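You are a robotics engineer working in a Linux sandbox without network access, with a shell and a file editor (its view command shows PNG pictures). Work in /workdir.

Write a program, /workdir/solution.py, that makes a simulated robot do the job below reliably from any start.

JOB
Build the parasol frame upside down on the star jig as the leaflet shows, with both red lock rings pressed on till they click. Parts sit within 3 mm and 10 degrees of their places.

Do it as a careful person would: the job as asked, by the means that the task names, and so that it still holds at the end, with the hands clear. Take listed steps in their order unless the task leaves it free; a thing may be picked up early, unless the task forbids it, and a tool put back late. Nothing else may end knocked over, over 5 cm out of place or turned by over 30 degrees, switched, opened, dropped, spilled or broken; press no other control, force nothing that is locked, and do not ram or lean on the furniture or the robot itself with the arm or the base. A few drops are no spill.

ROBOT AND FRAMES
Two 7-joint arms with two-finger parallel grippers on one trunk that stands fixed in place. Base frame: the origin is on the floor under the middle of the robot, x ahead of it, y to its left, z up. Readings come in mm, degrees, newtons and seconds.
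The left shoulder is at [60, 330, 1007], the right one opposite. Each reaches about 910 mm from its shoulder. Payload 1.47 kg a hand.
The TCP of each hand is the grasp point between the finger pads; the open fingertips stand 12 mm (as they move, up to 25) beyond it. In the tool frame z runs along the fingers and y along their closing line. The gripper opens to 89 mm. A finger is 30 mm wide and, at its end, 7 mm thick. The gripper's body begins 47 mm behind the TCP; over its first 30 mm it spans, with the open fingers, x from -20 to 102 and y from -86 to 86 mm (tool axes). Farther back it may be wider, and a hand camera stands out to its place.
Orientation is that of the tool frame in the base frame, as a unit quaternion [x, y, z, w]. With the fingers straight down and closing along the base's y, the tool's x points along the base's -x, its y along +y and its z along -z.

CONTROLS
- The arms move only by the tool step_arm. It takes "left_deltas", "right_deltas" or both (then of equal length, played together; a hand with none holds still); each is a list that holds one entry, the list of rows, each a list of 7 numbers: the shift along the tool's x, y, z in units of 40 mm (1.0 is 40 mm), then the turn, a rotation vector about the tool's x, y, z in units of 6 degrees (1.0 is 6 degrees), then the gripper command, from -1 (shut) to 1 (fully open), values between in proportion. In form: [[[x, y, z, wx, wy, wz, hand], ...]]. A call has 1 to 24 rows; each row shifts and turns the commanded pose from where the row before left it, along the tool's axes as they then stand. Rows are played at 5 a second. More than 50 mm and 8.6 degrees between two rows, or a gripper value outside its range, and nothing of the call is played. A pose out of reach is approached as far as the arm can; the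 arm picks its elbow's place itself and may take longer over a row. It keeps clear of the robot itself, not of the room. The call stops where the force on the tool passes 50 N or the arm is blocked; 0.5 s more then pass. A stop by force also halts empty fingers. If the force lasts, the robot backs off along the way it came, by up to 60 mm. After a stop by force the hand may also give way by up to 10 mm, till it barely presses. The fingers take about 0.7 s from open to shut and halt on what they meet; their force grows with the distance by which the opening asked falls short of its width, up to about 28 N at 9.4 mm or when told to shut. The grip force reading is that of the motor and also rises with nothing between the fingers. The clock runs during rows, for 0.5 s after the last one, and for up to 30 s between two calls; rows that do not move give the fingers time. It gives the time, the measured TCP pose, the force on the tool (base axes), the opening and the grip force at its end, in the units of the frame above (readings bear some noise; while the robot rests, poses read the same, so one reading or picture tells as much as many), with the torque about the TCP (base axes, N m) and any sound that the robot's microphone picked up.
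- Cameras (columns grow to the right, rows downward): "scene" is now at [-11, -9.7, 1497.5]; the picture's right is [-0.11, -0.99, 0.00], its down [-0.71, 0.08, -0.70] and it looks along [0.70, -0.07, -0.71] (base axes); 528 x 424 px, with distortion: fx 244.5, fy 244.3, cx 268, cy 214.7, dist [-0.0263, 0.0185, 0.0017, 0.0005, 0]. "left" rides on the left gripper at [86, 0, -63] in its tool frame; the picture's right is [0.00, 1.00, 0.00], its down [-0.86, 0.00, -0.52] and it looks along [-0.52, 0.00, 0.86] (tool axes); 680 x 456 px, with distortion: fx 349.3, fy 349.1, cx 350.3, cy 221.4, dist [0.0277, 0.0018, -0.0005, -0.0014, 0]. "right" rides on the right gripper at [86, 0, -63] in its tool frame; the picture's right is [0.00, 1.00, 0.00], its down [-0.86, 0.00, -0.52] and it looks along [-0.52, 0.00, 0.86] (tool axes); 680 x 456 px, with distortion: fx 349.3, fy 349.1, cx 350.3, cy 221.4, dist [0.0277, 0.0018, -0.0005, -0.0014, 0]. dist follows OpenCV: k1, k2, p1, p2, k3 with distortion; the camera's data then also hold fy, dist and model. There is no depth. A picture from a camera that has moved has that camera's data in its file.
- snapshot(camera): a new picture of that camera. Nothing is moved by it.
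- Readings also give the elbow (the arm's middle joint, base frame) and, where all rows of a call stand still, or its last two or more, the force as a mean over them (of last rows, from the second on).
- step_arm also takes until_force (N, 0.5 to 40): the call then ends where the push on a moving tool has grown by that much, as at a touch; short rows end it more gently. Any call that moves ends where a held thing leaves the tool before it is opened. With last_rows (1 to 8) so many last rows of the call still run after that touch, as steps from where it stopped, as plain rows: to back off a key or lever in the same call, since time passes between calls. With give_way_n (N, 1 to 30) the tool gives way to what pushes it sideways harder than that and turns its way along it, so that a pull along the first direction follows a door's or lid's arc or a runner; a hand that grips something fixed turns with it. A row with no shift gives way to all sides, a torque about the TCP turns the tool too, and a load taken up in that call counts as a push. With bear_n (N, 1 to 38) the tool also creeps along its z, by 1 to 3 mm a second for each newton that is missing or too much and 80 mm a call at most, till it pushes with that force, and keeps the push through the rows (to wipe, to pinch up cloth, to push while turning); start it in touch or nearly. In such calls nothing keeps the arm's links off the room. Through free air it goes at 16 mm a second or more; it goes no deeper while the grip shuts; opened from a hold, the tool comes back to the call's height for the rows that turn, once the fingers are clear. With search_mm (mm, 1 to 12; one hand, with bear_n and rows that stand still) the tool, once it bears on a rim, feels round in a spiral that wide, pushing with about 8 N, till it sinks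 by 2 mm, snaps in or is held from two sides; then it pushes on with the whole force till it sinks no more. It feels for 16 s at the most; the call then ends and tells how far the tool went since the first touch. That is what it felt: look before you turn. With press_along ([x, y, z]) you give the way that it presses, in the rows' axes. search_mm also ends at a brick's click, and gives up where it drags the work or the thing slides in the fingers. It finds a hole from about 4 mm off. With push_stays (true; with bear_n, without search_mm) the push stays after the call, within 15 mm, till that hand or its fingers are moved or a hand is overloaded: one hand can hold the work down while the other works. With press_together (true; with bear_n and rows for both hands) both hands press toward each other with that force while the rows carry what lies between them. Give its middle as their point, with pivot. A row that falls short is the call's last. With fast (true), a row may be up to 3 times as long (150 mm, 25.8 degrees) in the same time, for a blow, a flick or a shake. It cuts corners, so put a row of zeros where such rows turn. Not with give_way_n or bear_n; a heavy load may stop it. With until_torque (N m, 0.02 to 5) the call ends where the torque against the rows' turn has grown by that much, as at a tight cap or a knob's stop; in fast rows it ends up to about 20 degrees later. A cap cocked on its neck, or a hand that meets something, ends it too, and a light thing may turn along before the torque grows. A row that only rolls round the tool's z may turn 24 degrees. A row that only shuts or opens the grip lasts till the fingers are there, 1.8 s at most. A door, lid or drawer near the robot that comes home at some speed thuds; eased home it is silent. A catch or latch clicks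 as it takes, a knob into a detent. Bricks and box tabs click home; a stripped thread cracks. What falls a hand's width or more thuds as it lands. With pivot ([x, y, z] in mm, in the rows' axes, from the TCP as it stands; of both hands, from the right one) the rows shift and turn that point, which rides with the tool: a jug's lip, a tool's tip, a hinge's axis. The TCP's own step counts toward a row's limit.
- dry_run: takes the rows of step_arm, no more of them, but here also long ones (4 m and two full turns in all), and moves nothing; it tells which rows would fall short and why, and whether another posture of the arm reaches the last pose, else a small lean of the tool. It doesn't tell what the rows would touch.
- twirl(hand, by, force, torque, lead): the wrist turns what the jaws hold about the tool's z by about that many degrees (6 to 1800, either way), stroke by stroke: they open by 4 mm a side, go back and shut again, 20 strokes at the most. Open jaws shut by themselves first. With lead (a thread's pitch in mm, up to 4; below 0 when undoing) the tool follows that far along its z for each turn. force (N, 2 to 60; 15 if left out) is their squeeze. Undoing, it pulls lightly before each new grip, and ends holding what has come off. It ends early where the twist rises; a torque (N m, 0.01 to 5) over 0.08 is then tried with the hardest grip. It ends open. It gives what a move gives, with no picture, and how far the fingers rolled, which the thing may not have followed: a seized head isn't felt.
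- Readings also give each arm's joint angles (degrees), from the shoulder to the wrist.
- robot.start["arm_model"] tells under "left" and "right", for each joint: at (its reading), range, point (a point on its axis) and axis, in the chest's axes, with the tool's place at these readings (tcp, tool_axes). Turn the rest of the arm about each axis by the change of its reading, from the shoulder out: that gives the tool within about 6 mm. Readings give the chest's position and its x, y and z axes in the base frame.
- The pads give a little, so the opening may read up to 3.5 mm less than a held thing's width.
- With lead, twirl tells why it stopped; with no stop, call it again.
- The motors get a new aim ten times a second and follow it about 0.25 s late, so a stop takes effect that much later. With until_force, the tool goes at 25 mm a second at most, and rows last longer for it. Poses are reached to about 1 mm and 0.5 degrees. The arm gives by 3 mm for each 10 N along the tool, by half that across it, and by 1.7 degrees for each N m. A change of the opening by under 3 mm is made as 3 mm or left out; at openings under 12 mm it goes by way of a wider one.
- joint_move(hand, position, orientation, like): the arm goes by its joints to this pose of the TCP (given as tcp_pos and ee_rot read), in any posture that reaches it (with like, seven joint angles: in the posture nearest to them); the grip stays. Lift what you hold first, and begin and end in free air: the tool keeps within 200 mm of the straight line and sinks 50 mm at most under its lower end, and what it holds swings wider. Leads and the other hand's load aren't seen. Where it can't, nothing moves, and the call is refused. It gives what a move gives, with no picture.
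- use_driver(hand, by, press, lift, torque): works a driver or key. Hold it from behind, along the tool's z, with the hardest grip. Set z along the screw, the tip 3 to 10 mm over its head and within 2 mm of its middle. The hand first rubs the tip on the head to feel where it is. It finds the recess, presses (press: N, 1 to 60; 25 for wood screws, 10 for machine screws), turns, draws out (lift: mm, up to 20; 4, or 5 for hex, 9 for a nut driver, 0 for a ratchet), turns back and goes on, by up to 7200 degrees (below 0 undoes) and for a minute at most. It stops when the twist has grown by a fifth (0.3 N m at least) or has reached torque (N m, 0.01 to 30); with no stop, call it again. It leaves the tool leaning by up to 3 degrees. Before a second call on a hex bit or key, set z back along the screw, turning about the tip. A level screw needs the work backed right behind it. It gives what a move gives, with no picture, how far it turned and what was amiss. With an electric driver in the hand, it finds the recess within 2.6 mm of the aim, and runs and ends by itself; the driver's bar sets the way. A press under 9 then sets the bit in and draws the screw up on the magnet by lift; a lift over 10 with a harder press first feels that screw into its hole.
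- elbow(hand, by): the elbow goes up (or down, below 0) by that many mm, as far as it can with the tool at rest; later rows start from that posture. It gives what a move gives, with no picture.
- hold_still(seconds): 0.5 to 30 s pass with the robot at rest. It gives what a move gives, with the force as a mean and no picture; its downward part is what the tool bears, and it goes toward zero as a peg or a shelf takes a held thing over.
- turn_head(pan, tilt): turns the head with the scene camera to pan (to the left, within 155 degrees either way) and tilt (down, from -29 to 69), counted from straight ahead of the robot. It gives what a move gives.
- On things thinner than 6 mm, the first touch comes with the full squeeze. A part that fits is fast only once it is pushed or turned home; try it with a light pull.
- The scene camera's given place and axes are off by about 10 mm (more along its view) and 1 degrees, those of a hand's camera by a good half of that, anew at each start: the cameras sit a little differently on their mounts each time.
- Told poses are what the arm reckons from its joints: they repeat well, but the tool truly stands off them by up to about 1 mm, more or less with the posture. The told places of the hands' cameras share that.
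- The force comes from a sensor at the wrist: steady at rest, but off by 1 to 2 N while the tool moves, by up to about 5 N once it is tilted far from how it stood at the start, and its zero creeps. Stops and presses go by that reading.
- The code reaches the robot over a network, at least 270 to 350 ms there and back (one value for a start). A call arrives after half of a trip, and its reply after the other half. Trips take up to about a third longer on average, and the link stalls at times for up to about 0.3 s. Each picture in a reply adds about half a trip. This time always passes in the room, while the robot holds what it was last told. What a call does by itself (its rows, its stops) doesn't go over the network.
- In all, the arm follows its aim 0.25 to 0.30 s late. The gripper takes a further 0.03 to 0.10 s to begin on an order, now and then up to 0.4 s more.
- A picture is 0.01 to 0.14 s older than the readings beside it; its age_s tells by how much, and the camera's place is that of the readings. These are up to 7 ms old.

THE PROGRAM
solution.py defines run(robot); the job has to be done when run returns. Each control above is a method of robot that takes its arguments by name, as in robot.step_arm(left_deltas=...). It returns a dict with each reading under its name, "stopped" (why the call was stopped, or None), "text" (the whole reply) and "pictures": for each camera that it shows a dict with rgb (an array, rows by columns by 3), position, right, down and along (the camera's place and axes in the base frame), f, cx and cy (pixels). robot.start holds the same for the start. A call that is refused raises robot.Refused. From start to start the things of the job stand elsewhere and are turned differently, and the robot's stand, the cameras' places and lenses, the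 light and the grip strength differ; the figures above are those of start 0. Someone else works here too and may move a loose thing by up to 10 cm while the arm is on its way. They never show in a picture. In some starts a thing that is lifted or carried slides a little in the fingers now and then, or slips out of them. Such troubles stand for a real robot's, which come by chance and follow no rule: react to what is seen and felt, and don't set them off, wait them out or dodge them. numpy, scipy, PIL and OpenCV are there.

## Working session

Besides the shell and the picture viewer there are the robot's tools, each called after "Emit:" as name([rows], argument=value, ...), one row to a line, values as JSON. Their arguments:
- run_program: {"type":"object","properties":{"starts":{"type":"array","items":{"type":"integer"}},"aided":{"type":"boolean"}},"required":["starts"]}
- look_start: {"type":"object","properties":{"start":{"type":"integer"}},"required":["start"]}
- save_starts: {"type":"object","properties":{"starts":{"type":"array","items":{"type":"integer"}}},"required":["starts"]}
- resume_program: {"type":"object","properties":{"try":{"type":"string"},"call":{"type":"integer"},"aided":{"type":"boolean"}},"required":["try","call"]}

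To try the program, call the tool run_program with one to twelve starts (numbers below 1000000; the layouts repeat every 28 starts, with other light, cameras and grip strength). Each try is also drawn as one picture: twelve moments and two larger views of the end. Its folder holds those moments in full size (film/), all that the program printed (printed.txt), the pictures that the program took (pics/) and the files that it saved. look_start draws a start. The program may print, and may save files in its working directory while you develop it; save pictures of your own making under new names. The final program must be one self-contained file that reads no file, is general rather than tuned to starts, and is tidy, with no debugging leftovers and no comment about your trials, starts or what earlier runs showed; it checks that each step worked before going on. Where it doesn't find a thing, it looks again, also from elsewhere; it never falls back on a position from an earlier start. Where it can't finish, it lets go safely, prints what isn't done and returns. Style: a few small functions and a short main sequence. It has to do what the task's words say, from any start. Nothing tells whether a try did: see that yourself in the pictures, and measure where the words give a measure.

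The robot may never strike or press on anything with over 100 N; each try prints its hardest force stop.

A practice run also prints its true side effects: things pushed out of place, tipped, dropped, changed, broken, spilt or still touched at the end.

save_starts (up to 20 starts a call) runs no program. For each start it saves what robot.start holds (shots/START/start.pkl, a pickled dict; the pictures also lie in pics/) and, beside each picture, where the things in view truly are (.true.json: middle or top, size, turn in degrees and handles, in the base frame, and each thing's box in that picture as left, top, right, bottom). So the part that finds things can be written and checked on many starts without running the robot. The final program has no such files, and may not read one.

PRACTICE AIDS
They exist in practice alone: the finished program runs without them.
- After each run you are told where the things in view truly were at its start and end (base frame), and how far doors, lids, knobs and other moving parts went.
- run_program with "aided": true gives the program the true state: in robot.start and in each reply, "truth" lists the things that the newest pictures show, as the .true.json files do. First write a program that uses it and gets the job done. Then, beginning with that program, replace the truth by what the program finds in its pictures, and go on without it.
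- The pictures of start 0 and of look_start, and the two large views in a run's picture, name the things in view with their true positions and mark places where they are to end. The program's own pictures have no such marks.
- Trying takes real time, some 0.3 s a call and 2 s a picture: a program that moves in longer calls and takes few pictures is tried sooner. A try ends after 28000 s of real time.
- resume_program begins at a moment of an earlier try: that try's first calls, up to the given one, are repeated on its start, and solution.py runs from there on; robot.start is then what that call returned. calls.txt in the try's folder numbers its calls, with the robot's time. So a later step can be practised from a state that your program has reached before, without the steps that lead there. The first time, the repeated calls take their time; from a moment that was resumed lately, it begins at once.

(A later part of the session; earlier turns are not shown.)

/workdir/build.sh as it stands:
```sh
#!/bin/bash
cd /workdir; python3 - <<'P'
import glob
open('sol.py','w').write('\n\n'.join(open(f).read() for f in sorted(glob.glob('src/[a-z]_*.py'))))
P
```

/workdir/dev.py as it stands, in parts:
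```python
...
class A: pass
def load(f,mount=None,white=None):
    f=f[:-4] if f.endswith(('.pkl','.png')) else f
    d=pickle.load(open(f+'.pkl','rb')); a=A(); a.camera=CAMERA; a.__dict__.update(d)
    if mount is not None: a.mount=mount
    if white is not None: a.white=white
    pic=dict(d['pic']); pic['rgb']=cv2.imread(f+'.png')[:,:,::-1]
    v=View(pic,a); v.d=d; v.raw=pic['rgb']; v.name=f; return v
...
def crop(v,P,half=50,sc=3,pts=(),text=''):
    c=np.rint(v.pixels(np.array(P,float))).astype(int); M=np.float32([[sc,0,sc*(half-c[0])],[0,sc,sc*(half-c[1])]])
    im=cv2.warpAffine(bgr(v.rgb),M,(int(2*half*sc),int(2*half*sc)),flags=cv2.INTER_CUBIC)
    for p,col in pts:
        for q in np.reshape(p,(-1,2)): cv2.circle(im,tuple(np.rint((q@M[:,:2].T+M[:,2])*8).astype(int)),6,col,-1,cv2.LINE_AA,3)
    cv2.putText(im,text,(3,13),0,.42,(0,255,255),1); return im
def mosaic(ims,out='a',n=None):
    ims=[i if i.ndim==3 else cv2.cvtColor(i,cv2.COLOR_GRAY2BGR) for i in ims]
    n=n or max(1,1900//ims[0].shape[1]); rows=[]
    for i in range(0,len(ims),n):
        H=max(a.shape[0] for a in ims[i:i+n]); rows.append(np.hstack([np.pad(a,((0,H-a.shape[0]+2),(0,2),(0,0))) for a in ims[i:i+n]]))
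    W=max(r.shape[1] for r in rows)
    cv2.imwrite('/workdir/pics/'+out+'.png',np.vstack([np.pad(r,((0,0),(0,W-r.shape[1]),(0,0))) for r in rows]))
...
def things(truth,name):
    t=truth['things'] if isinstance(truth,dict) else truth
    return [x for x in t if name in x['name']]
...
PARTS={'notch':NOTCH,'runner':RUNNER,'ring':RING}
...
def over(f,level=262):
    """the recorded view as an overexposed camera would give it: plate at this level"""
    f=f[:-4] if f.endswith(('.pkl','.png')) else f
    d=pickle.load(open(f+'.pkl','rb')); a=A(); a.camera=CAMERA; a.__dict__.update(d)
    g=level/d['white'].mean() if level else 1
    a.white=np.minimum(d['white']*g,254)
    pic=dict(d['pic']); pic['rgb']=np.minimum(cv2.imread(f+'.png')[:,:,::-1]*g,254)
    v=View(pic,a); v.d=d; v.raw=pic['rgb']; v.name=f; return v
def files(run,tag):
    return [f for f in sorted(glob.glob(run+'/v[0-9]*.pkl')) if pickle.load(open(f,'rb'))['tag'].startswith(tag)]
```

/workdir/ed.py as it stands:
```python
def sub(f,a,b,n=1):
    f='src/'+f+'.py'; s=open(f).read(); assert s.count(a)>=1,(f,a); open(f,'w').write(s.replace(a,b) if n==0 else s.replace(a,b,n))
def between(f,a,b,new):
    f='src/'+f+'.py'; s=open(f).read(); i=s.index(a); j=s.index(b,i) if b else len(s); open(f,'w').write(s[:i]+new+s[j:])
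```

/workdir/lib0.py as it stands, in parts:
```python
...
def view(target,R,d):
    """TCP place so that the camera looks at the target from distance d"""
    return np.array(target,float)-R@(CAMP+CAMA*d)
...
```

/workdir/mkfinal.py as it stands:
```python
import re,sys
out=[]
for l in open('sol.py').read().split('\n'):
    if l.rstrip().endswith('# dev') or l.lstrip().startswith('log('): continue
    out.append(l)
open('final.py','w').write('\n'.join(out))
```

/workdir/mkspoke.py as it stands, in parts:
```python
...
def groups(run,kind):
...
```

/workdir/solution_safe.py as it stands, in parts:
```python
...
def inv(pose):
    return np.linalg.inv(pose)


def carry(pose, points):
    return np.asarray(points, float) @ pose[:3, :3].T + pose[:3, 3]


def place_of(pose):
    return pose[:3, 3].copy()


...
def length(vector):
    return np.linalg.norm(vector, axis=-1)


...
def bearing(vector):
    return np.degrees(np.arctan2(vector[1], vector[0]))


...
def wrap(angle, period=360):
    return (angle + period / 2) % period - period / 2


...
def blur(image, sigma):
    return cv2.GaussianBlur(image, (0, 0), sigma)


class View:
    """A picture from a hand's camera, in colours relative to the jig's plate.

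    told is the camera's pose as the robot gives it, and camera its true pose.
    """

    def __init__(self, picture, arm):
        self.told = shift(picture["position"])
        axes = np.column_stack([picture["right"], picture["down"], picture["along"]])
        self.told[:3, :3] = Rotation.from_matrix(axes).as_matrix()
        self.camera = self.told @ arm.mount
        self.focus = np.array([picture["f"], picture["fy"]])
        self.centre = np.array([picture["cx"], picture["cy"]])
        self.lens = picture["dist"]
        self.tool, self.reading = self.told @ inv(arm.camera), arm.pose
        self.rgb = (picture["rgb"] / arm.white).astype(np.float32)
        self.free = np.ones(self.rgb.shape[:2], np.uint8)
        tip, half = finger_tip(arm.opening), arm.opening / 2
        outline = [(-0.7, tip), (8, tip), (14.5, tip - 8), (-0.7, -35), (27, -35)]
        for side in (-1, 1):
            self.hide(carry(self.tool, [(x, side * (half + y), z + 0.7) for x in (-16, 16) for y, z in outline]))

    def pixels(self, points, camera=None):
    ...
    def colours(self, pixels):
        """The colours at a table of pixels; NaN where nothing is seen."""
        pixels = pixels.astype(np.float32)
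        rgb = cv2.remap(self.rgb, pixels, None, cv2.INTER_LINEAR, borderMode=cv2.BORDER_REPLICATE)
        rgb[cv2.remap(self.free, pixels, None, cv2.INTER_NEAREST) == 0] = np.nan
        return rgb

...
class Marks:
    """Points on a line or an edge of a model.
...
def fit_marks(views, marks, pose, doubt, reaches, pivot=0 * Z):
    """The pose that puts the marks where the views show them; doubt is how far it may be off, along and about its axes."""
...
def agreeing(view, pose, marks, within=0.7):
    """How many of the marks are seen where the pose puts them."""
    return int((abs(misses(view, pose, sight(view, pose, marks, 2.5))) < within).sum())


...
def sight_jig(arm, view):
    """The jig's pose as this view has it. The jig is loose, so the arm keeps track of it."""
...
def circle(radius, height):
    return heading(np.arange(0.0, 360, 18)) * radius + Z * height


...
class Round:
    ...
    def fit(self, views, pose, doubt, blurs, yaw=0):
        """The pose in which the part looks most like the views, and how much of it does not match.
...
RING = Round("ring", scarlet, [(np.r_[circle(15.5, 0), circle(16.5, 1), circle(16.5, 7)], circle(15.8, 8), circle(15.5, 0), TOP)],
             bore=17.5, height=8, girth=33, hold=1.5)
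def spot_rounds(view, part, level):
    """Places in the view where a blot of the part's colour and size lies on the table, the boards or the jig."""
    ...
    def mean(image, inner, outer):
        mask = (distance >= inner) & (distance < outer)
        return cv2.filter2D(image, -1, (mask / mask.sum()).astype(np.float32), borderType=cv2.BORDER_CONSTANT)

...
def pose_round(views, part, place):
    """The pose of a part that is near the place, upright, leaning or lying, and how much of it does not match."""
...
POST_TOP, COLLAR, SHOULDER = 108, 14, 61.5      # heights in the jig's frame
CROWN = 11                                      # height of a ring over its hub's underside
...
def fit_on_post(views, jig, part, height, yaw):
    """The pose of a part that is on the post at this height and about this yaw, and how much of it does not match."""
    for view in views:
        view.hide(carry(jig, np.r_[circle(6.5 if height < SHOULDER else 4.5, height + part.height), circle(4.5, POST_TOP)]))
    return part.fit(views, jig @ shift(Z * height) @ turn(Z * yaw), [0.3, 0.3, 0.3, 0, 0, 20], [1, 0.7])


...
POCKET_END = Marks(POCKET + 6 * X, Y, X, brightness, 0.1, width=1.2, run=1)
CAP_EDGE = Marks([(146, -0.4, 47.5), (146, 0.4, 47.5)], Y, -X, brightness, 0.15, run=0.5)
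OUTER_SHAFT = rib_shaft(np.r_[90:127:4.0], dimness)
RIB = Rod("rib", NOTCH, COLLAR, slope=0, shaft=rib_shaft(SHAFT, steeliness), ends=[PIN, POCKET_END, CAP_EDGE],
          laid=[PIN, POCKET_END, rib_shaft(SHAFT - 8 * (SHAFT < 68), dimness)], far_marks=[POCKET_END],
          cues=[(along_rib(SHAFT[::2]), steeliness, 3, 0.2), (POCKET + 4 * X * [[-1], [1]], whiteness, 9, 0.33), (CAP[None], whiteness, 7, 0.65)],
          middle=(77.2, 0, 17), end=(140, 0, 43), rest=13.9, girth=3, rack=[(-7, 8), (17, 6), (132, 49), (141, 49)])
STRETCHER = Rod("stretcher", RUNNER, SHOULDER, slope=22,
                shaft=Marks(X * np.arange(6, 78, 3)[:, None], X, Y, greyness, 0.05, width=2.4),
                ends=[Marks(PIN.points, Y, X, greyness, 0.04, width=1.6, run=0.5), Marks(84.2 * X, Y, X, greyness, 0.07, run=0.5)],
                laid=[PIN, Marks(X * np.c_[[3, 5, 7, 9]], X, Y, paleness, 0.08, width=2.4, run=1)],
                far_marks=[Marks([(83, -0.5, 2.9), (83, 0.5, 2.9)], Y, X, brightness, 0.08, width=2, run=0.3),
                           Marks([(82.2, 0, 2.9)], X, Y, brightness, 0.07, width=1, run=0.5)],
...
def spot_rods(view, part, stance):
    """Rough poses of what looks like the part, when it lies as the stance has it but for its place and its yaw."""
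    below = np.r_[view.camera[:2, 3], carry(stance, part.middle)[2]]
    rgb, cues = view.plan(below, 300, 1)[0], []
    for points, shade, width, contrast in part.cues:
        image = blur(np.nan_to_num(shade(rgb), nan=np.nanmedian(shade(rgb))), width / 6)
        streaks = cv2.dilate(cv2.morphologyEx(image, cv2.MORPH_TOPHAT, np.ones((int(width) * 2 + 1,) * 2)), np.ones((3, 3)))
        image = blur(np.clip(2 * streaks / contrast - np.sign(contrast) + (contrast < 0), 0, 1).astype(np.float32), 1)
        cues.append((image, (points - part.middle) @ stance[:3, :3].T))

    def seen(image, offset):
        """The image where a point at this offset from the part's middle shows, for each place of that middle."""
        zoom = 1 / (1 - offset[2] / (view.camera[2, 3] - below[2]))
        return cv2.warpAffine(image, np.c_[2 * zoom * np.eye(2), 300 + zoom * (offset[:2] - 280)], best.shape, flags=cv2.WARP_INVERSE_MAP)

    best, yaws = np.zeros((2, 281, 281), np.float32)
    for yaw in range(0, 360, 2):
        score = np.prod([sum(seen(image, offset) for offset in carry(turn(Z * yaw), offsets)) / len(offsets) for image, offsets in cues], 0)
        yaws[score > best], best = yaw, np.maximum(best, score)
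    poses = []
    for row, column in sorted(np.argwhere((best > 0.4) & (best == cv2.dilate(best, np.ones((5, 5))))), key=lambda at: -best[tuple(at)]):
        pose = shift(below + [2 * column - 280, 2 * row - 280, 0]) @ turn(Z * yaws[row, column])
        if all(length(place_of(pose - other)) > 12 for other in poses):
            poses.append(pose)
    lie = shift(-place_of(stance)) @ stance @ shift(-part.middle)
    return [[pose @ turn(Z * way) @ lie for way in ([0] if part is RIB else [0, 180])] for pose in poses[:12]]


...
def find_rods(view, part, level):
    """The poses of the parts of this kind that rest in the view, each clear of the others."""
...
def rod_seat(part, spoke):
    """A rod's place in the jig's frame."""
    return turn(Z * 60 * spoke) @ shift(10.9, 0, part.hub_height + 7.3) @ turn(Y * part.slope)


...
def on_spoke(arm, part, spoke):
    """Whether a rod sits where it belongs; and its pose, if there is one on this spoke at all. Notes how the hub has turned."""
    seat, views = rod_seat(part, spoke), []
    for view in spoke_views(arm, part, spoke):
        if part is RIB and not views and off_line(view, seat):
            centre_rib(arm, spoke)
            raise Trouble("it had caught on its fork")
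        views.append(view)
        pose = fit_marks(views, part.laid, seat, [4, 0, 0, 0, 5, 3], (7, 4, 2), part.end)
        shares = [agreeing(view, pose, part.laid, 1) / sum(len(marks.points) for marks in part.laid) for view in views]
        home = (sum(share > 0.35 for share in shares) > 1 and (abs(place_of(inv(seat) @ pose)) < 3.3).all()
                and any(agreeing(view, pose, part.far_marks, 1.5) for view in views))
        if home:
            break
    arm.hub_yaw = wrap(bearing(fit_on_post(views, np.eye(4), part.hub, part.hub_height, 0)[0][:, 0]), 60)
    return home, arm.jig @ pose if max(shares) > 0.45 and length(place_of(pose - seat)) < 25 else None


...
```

View /workdir/pics/a.png

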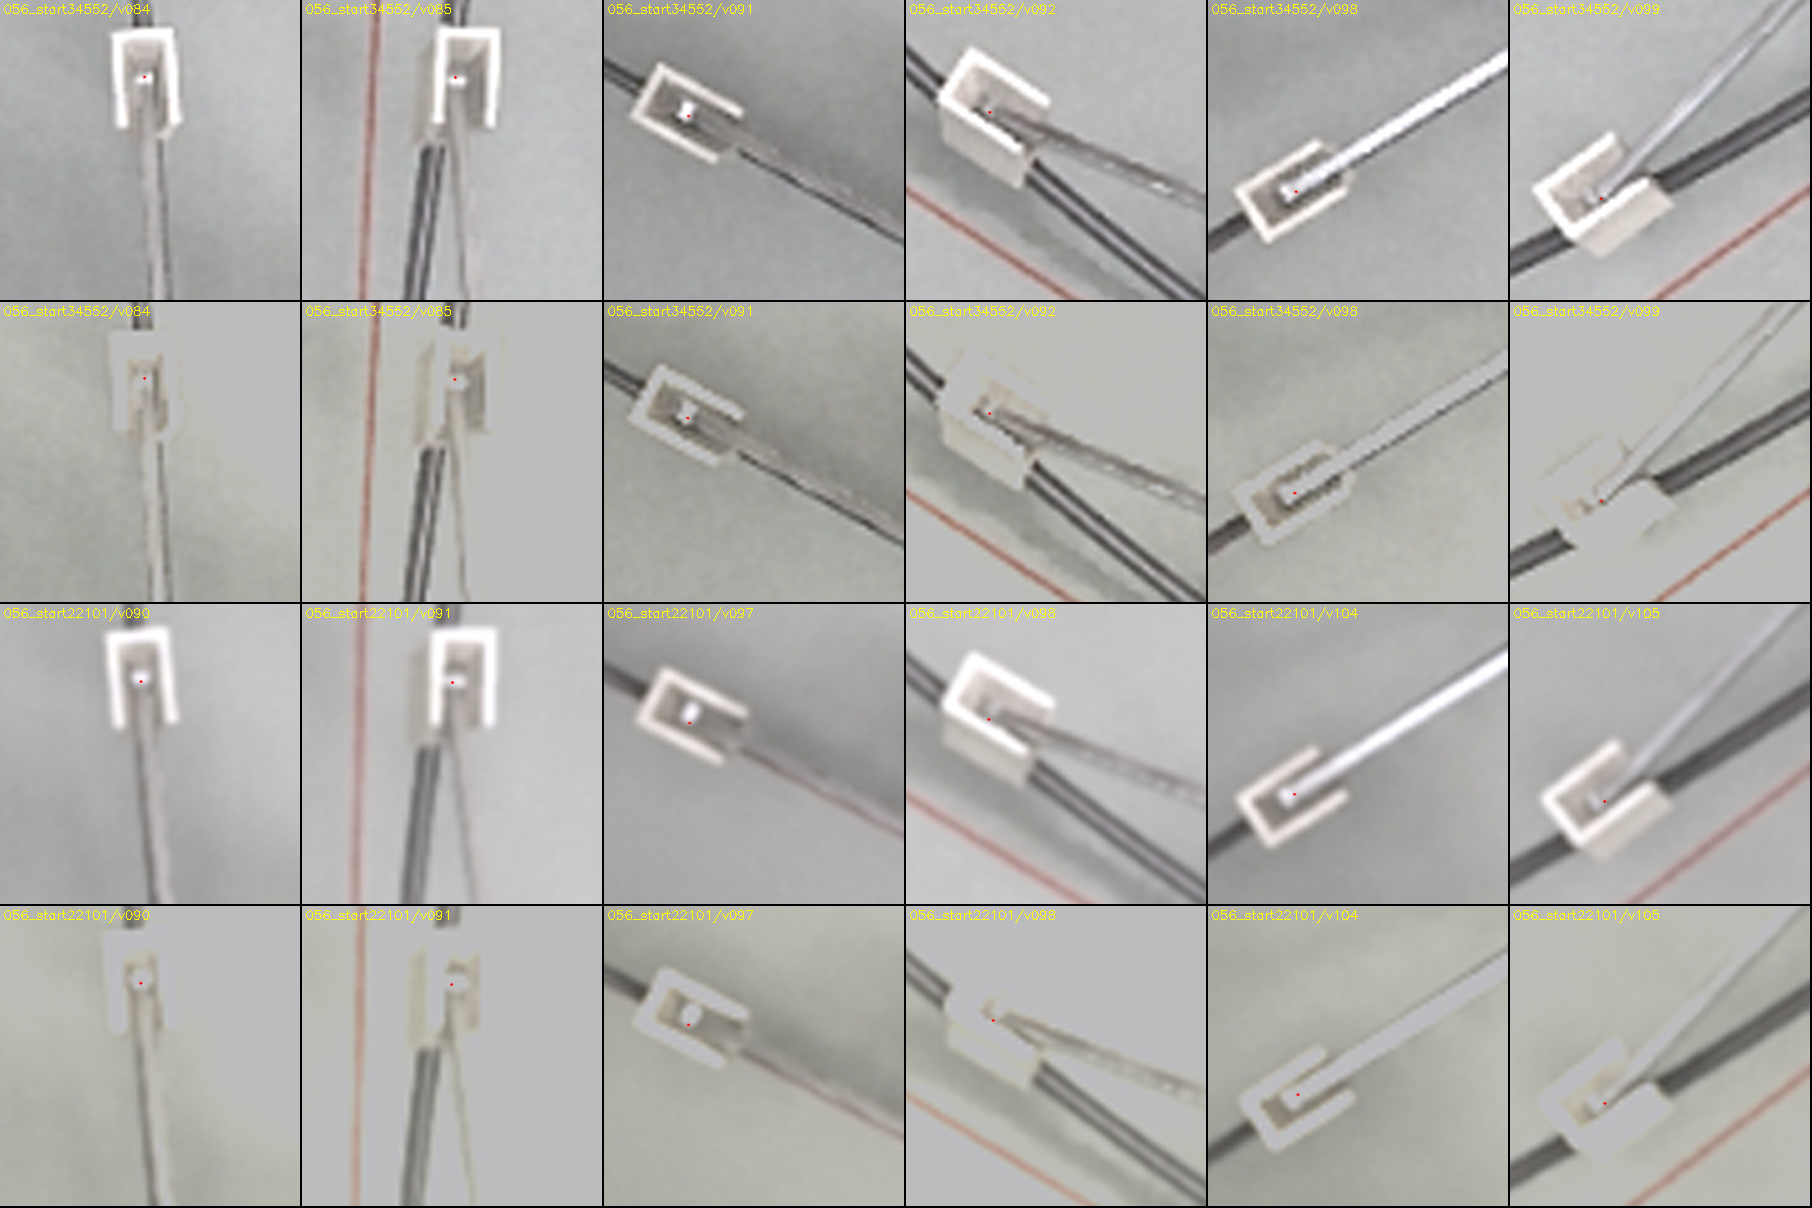

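```bash
cd /workdir; cat > /tmp/e.py <<'E'
from ed import *
sub('d_rods','''CAP_EDGE = Marks(''','''POCKET_EDGE = Marks([(70.4, -0.4, 11.5), (70.4, 0.4, 11.5)], Y, -X, brightness, 0.15, run=0.5)
CAP_EDGE = Marks(''')
sub('d_rods','far_marks=[POCKET_END],','far_marks=[POCKET_END, POCKET_EDGE],')
E
PYTHONPATH=. python3 /tmp/e.py; ./build.sh; cat > t7.py <<'E'
from dev import *
from multiprocessing import Pool
sol.log=lambda *a:None
def job(a):
    run,level=a; out=[]; groups={}
    for f in files(run,'after stretcher'):
        v=over(f,level); groups.setdefault(v.d['tag'],[]).append(v)
    for tag,vs in groups.items():
        k=int(tag.split()[-1]); vs=vs[-3:] if len(vs) in(3,6) else vs[-2:]; part=STRETCHER
        for v in vs:
            a=A(); a.jig=v.d['jig']; v.camera=inv(sight_jig(a,v))@v.camera
        seat=rod_seat(part,k); pose=fit_marks(vs,part.laid,seat,[4,0,0,0,5,3],(7,4,2),part.end)
        shares=[agreeing(v,pose,part.laid,1)/sum(len(m.points) for m in part.laid) for v in vs]
        out.append((run,level,k,sum(s>.35 for s in shares)>1,(abs(place_of(inv(seat)@pose))<3.3).all(),any(agreeing(v,pose,part.far_marks,1.5) for v in vs),wrap(bearing(fit_on_post(vs,np.eye(4),part.hub,part.hub_height,0)[0][:,0]),60)))
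    return out
runs=[r for r in sorted(glob.glob('runs/056_*')) if '65661' not in r]
L=(0,220,240,265)
with Pool() as p: res=sum(p.map(job,[(r,l) for r in runs for l in L]),[])
y0=np.array([r[6] for r in res if r[1]==0])
for level in L:
    R=[r for r in res if r[1]==level]; print(level,len(R),np.sum([r[3:6] for r in R],0),np.percentile(abs(np.array([r[6] for r in R])-y0),[50,95,100]))
E
time python3 t7.py
cat > t8.py <<'E'
from dev import *
from multiprocessing import Pool
sol.log=lambda *a:None
def job(run):
    out=[]
    for part in(RIB,STRETCHER):
        fs=files(run,'find '+part.name)
        for f in (fs[-6],fs[-2]):
            row=[]
            for level in(0,230,265):
                v=over(f,level); rods=[p for p in find_rods(v,part,v.d['jig'][2,3]+part.rest) if length(place_of(p-v.d['jig']))>100]
                if level==0: r0=rods
                row.append((len(rods),round(max([min([length(carry(p,part.end)-carry(q,part.end))+length(place_of(p-q)) for q in r0],default=0) for p in rods],default=0),1)))
            out.append((part.name,f[9:],row))
    return out
runs=[r for r in sorted(glob.glob('runs/056_*')) if '65661' not in r][:8]
with Pool() as p:
    for r in sorted(sum(p.map(job,runs),[])): print(r[0],r[1],[(a,float(b)) for a,b in r[2]])
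E
time timeout 200 python3 t8.py
```

```text
0 66 [66 66 66] [0. 0. 0.]
220 66 [66 66 66] [0.04 0.2  0.25]
240 66 [66 66 66] [0.05 0.22 0.27]
265 66 [66 66 64] [0.06 0.23 0.45]
rib start127880/v014.pkl [(6, 0.0), (6, 0.5), (5, 0.5)]
rib start127880/v042.pkl [(2, 0.0), (2, 0.4), (0, 0.0)]
rib start15882/v014.pkl [(6, 0.0), (6, 0.3), (5, 0.6)]
rib start15882/v042.pkl [(2, 0.0), (2, 0.2), (2, 0.3)]
rib start190099/v020.pkl [(6, 0.0), (5, 1.2), (0, 0.0)]
rib start190099/v048.pkl [(2, 0.0), (2, 1.1), (1, 1.6)]
rib start22101/v014.pkl [(6, 0.0), (6, 0.7), (5, 1.1)]
rib start22101/v042.pkl [(2, 0.0), (2, 0.3), (2, 0.7)]
rib start249238/v028.pkl [(6, 0.0), (5, 0.5), (0, 0.0)]
rib start249238/v056.pkl [(2, 0.0), (2, 0.3), (0, 0.0)]
rib start25240/v014.pkl [(6, 0.0), (6, 0.7), (5, 1.2)]
rib start25240/v043.pkl [(2, 0.0), (2, 0.5), (2, 1.0)]
rib start283459/v014.pkl [(6, 0.0), (6, 0.5), (0, 0.0)]
rib start283459/v042.pkl [(2, 0.0), (2, 0.4), (0, 0.0)]
rib start314569/v014.pkl [(6, 0.0), (6, 0.3), (0, 0.0)]
rib start314569/v042.pkl [(2, 0.0), (2, 0.1), (1, 0.2)]
stretcher start127880/v079.pkl [(6, 0.0), (6, 0.7), (6, 1.8)]
stretcher start127880/v107.pkl [(2, 0.0), (2, 0.1), (3, 158.8)]
stretcher start15882/v079.pkl [(6, 0.0), (6, 0.4), (6, 0.9)]
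stretcher start15882/v107.pkl [(2, 0.0), (2, 0.4), (2, 1.1)]
stretcher start190099/v085.pkl [(6, 0.0), (6, 0.2), (6, 0.4)]
stretcher start190099/v119.pkl [(2, 0.0), (2, 0.1), (2, 0.0)]
stretcher start22101/v085.pkl [(6, 0.0), (6, 0.9), (6, 1.0)]
stretcher start22101/v113.pkl [(2, 0.0), (2, 0.4), (2, 0.5)]
stretcher start249238/v093.pkl [(6, 0.0), (6, 0.7), (6, 0.3)]
stretcher start249238/v121.pkl [(2, 0.0), (2, 0.2), (2, 1.5)]
stretcher start25240/v080.pkl [(6, 0.0), (6, 0.4), (6, 0.7)]
stretcher start25240/v108.pkl [(2, 0.0), (2, 0.2), (2, 0.4)]
stretcher start283459/v079.pkl [(6, 0.0), (6, 0.9), (3, 0.9)]
stretcher start283459/v107.pkl [(2, 0.0), (2, 0.2), (2, 0.3)]
stretcher start314569/v079.pkl [(6, 0.0), (6, 0.3), (6, 0.6)]
stretcher start314569/v107.pkl [(2, 0.0), (2, 0.2), (2, 0.5)]
real	0m44.334s
user	1m19.690s
sys	0m1.065s

real	0m58.571s
user	1m52.517s
sys	0m0.965s
```

```bash
cd /workdir; cat > /tmp/e.py <<'E'
from ed import *
sub('a_base','''    told is the camera's pose as the robot gives it, and camera its true pose.
''','''    told is the camera's pose as the robot gives it, and camera its true pose. top is the brightest that it can show.
''')
sub('a_base','''        self.rgb = (picture["rgb"] / arm.white).astype(np.float32)
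''','''        self.rgb, self.top = (picture["rgb"] / arm.white).astype(np.float32), 255 / arm.white.mean()
''')
sub('d_rods','''        image = blur(np.nan_to_num(shade(rgb)''','''        contrast *= min(view.top - 0.55, 1) if shade is whiteness else 1
        image = blur(np.nan_to_num(shade(rgb)''')
E
PYTHONPATH=. python3 /tmp/e.py; ./build.sh; sed -i 's/for part in(RIB,STRETCHER)/for part in(RIB,)/; s/\[:8\]/[:11]/' t8.py; time timeout 200 python3 t8.py
cat > t9.py <<'E'
from dev import *
from multiprocessing import Pool
sol.log=lambda *a:None
def job(run):
    out=[]
    for name,part in PARTS.items():
        pre=files(run,'pre '+name)[-1]; n=int(pre[-7:-4]); fs=[f'{run}/v{n-i:03d}' for i in(4,3,2,1)]
        row=[]
        for level in(0,262):
            vs=[over(f,level) for f in fs]; t=min(things(vs[-1].d['truth'],name),key=lambda t:length(np.array(t['centre'])-place_of(over(pre,0).tool)))
            c=np.array(t['centre']); sp=spot_rounds(vs[0],part,vs[0].d['jig'][2,3]); s=min(sp,key=lambda s:length(s[1]-c),default=(0,c))
            pose,mis=pose_round(vs[1:],part,s[1])
            seen,m2=part.fit([over(pre,level)],pose,[4,4,0,0,0,5],[3,1])
            f=files(run,'after '+name)[-1]; v=over(f,level); a=A(); a.jig=v.d['jig']; jig=sight_jig(a,v); h={'notch':COLLAR,'runner':SHOULDER,'ring':SHOULDER+CROWN}[name]
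            m3=min(fit_on_post([v],jig,part,h,y)[1] for y in(0,20,40))
            row.append(np.r_[s[0],len(sp),length(place_of(pose@part.middle)-c),mis,m2,m3])
        out.append((name,run[9:],row))
    return out
runs=[r for r in sorted(glob.glob('runs/056_*')) if '65661' not in r][:6]
with Pool() as p:
    for r in sorted(sum(p.map(job,runs),[]),key=lambda r:r[0]): print(r[0],r[1],*r[2])
E
time timeout 280 python3 t9.py
```

```text
rib start127880/v014.pkl [(6, 0.0), (6, 0.5), (6, 0.6)]
rib start127880/v042.pkl [(2, 0.0), (2, 0.4), (2, 0.7)]
rib start15882/v014.pkl [(6, 0.0), (6, 0.3), (6, 0.6)]
rib start15882/v042.pkl [(2, 0.0), (2, 0.2), (2, 0.3)]
rib start190099/v020.pkl [(6, 0.0), (5, 1.2), (1, 0.7)]
rib start190099/v048.pkl [(2, 0.0), (2, 1.1), (1, 1.6)]
rib start22101/v014.pkl [(6, 0.0), (6, 0.7), (6, 1.1)]
rib start22101/v042.pkl [(2, 0.0), (2, 0.3), (2, 0.7)]
rib start249238/v028.pkl [(6, 0.0), (6, 0.5), (5, 0.9)]
rib start249238/v056.pkl [(2, 0.0), (2, 0.3), (2, 0.4)]
rib start25240/v014.pkl [(6, 0.0), (6, 0.7), (6, 1.2)]
rib start25240/v043.pkl [(2, 0.0), (2, 0.5), (2, 1.0)]
rib start283459/v014.pkl [(6, 0.0), (6, 0.5), (6, 0.8)]
rib start283459/v042.pkl [(2, 0.0), (2, 0.4), (2, 0.6)]
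rib start314569/v014.pkl [(6, 0.0), (6, 0.3), (6, 0.8)]
rib start314569/v042.pkl [(2, 0.0), (2, 0.1), (2, 0.3)]
rib start34552/v014.pkl [(6, 0.0), (6, 0.5), (6, 1.0)]
rib start34552/v042.pkl [(2, 0.0), (2, 0.7), (2, 1.2)]
rib start345679/v014.pkl [(6, 0.0), (6, 0.4), (6, 1.0)]
rib start345679/v042.pkl [(2, 0.0), (2, 0.2), (2, 0.5)]
rib start9663/v014.pkl [(6, 0.0), (6, 1.6), (5, 1.8)]
rib start9663/v042.pkl [(2, 0.0), (2, 1.0), (2, 1.3)]
notch start127880 [0.94 1.   1.03 0.08 0.11 0.13] [0.83 1.   0.83 0.09 0.1  0.12]
notch start15882 [0.9  1.   1.14 0.13 0.21 0.19] [0.89 1.   0.97 0.13 0.21 0.18]
notch start190099 [0.81 1.   1.02 0.08 0.09 0.11] [0.8  1.   0.8  0.08 0.09 0.11]
notch start22101 [0.67 1.   0.47 0.09 0.09 0.12] [0.6  1.   0.43 0.11 0.1  0.12]
notch start249238 [0.9  1.   0.52 0.07 0.08 0.11] [0.86 1.   0.36 0.07 0.08 0.11]
notch start25240 [0.93 1.   1.03 0.08 0.11 0.12] [0.91 1.   0.91 0.08 0.1  0.11]
ring start127880 [  0.96   1.   241.79   0.03   0.04   0.26] [  0.43   1.   241.78   0.09   0.26   0.43]
ring start15882 [  0.47   1.   315.87   0.04   0.05   0.25] [0.   0.   0.   1.   1.   0.33]
ring start190099 [  0.91   1.   270.     0.02   0.04   0.25] [  0.92   1.   269.94   0.03   0.04   0.25]
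ring start22101 [0.95 1.   1.2  0.03 0.07 0.25] [0.49 1.   1.2  0.08 0.27 0.37]
ring start249238 [  0.96   1.   264.55   0.02   0.06   0.25] [  0.54   1.   264.54   0.09   0.17   0.34]
ring start25240 [0.96 1.   1.2  0.02 0.04 0.25] [0.59 1.   1.16 0.07 0.24 0.34]
runner start127880 [0.9  1.   1.4  0.09 0.1  0.2 ] [0.88 1.   1.34 0.1  0.1  0.19]
runner start15882 [0.82 1.   0.56 0.12 0.15 0.22] [0.65 1.   0.66 0.13 0.16 0.22]
runner start190099 [0.74 1.   1.05 0.1  0.08 0.21] [0.75 1.   1.   0.1  0.07 0.2 ]
runner start22101 [0.77 1.   1.01 0.1  0.07 0.19] [0.71 1.   0.63 0.12 0.08 0.19]
runner start249238 [0.95 1.   0.37 0.07 0.08 0.2 ] [0.93 1.   0.45 0.08 0.11 0.2 ]
runner start25240 [0.79 1.   1.28 0.11 0.11 0.21] [0.68 1.   1.16 0.12 0.11 0.21]
real	0m38.703s
user	1m9.498s
sys	0m0.769s

real	2m38.138s
user	5m8.055s
sys	0m0.559s
```

```bash
cd /workdir; cat > t10.py <<'E'
from dev import *
ims=[]
v=load('runs/056_start65661/v028'); sp=spot_rounds(v,RING,v.d['jig'][2,3]); print(sp)
ims+=[crop(v,sp[0][1],half=50,sc=3)]
run='runs/056_start15882'; pre=files(run,'pre ring')[-1]; n=int(pre[-7:-4])
for l in(0,262):
    v=over(f'{run}/v{n-4:03d}',l); 
    if not l: s=spot_rounds(v,RING,v.d['jig'][2,3]); print(s)
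    ims+=[crop(v,s[0][1],half=50,sc=3)]
run='runs/056_start22101'; pre=files(run,'pre ring')[-1]; n=int(pre[-7:-4])
for l in(0,262):
    v=over(f'{run}/v{n-4:03d}',l); 
    if not l: s=spot_rounds(v,RING,v.d['jig'][2,3]); print(s)
    ims+=[crop(v,s[0][1],half=50,sc=3)]
    print(v.colours(v.pixels(s[0][1]+circle(12,5))[None])[0][::4])
mosaic(ims,'a',6)
E
python3 t10.py
```

```text
[(np.float32(0.91542846), array([439.82, 247.43, 749.35]))]
[(np.float32(0.46686676), array([ 392.79, -304.51,  748.58]))]
[(np.float32(0.94769657), array([ 600.51, -310.94,  748.89]))]
[[1.29 0.57 0.55]
 [1.31 0.58 0.56]
 [1.38 0.6  0.58]
 [1.36 0.58 0.55]
 [1.32 0.55 0.54]]
[[1.   0.61 0.55]
 [1.   0.61 0.56]
 [1.   0.64 0.58]
 [1.   0.61 0.55]
 [1.   0.59 0.54]]
```

View /workdir/pics/a.png

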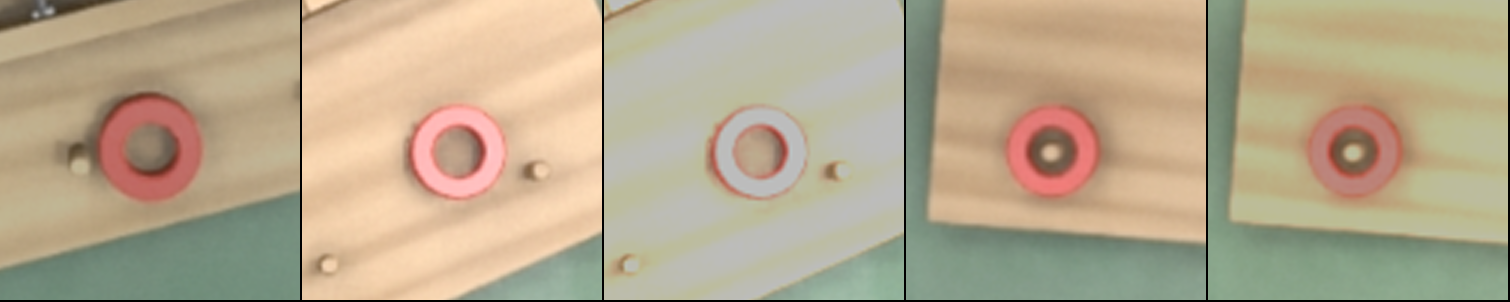

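```bash
cd /workdir; cat > /tmp/e.py <<'E'
from ed import *
sub('e_rods','''        home = (sum(share > 0.35 for share in shares) > 1 and (abs(place_of(inv(seat) @ pose)) < 3.3).all()
                and any(agreeing(view, pose, part.far_marks, 1.5) for view in views))
''','''        glare = len(views) > 2 and view.top < 1.1       # silver does not show on white in pictures this bright
        home = (sum(share > 0.35 for share in shares) > 1 and (abs(place_of(inv(seat) @ pose)) < 3.3).all()
                and (glare or any(agreeing(view, pose, part.far_marks, 1.5) for view in views)))
''')
E
PYTHONPATH=. python3 /tmp/e.py; ./build.sh; python3 mkfinal.py; diff old/final_055.py final.py; python3 -m pyflakes final.py 2>/dev/null; python3 -c "import final"; cp final.py solution.py; cp final.py old/final_057.py; rm -rf old/src_057; cp -r src old/src_057; rm -f solution_safe.py
```

```text
118c118
<     told is the camera's pose as the robot gives it, and camera its true pose.
---
>     told is the camera's pose as the robot gives it, and camera its true pose. top is the brightest that it can show.
130c130
<         self.rgb = (picture["rgb"] / arm.white).astype(np.float32)
---
>         self.rgb, self.top = (picture["rgb"] / arm.white).astype(np.float32), 255 / arm.white.mean()
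201a202
>         self.mishaps = Trouble, robot.Refused, ValueError, cv2.error        # the last two from a picture that nothing fits
525c526
<         with contextlib.suppress(Trouble):
---
>         with contextlib.suppress(*arm.mishaps):
1017a1019
> POCKET_EDGE = Marks([(70.4, -0.4, 11.5), (70.4, 0.4, 11.5)], Y, -X, brightness, 0.15, run=0.5)
1021c1023
<           laid=[PIN, POCKET_END, rib_shaft(SHAFT - 8 * (SHAFT < 68), dimness)], far_marks=[POCKET_END],
---
>           laid=[PIN, POCKET_END, rib_shaft(SHAFT - 8 * (SHAFT < 68), dimness)], far_marks=[POCKET_END, POCKET_EDGE],
1038a1041
>         contrast *= min(view.top - 0.55, 1) if shade is whiteness else 1
1279a1283
>         glare = len(views) > 2 and view.top < 1.1       # silver does not show on white in pictures this bright
1281c1285
<                 and any(agreeing(view, pose, part.far_marks, 1.5) for view in views))
---
>                 and (glare or any(agreeing(view, pose, part.far_marks, 1.5) for view in views)))
1293c1297
<         with contextlib.suppress(Trouble, arm.robot.Refused):
---
>         with contextlib.suppress(*arm.mishaps):
1295c1299,1300
<         arm.feel(shift(Z * min(arm.taken_at[2, 3] - arm.aim[2, 3], 0)) @ arm.aim, 3, step=3)
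---
>         with contextlib.suppress(*arm.mishaps):
>             arm.feel(shift(Z * min(arm.taken_at[2, 3] - arm.aim[2, 3], 0)) @ arm.aim, 3, step=3)
1301c1306
<     """Makes the attempt till it works. After a trouble it lets go and makes sure of the jig."""
---
>     """Makes the attempt till it works. After a mishap it lets go and makes sure of the jig."""
1306,1307c1311,1312
<         except (Trouble, arm.robot.Refused) as trouble:
<             print(f"{name}: {trouble}")
---
>         except arm.mishaps as mishap:
>             print(f"{name}: {mishap}")
1311c1316
<             except Trouble:
---
>             except arm.mishaps:
1356,1357c1361,1362
<     except (Trouble, robot.Refused) as trouble:
<         print(f"Stopped at {trouble}. Not done:", ", ".join(name for name, *_ in to_do))
---
>     except left.mishaps as mishap:
>         print(f"Stopped ({mishap}). Not done:", ", ".join(name for name, *_ in to_do))
1359c1364
<         with contextlib.suppress(Trouble, robot.Refused):
---
>         with contextlib.suppress(*arm.mishaps):
```

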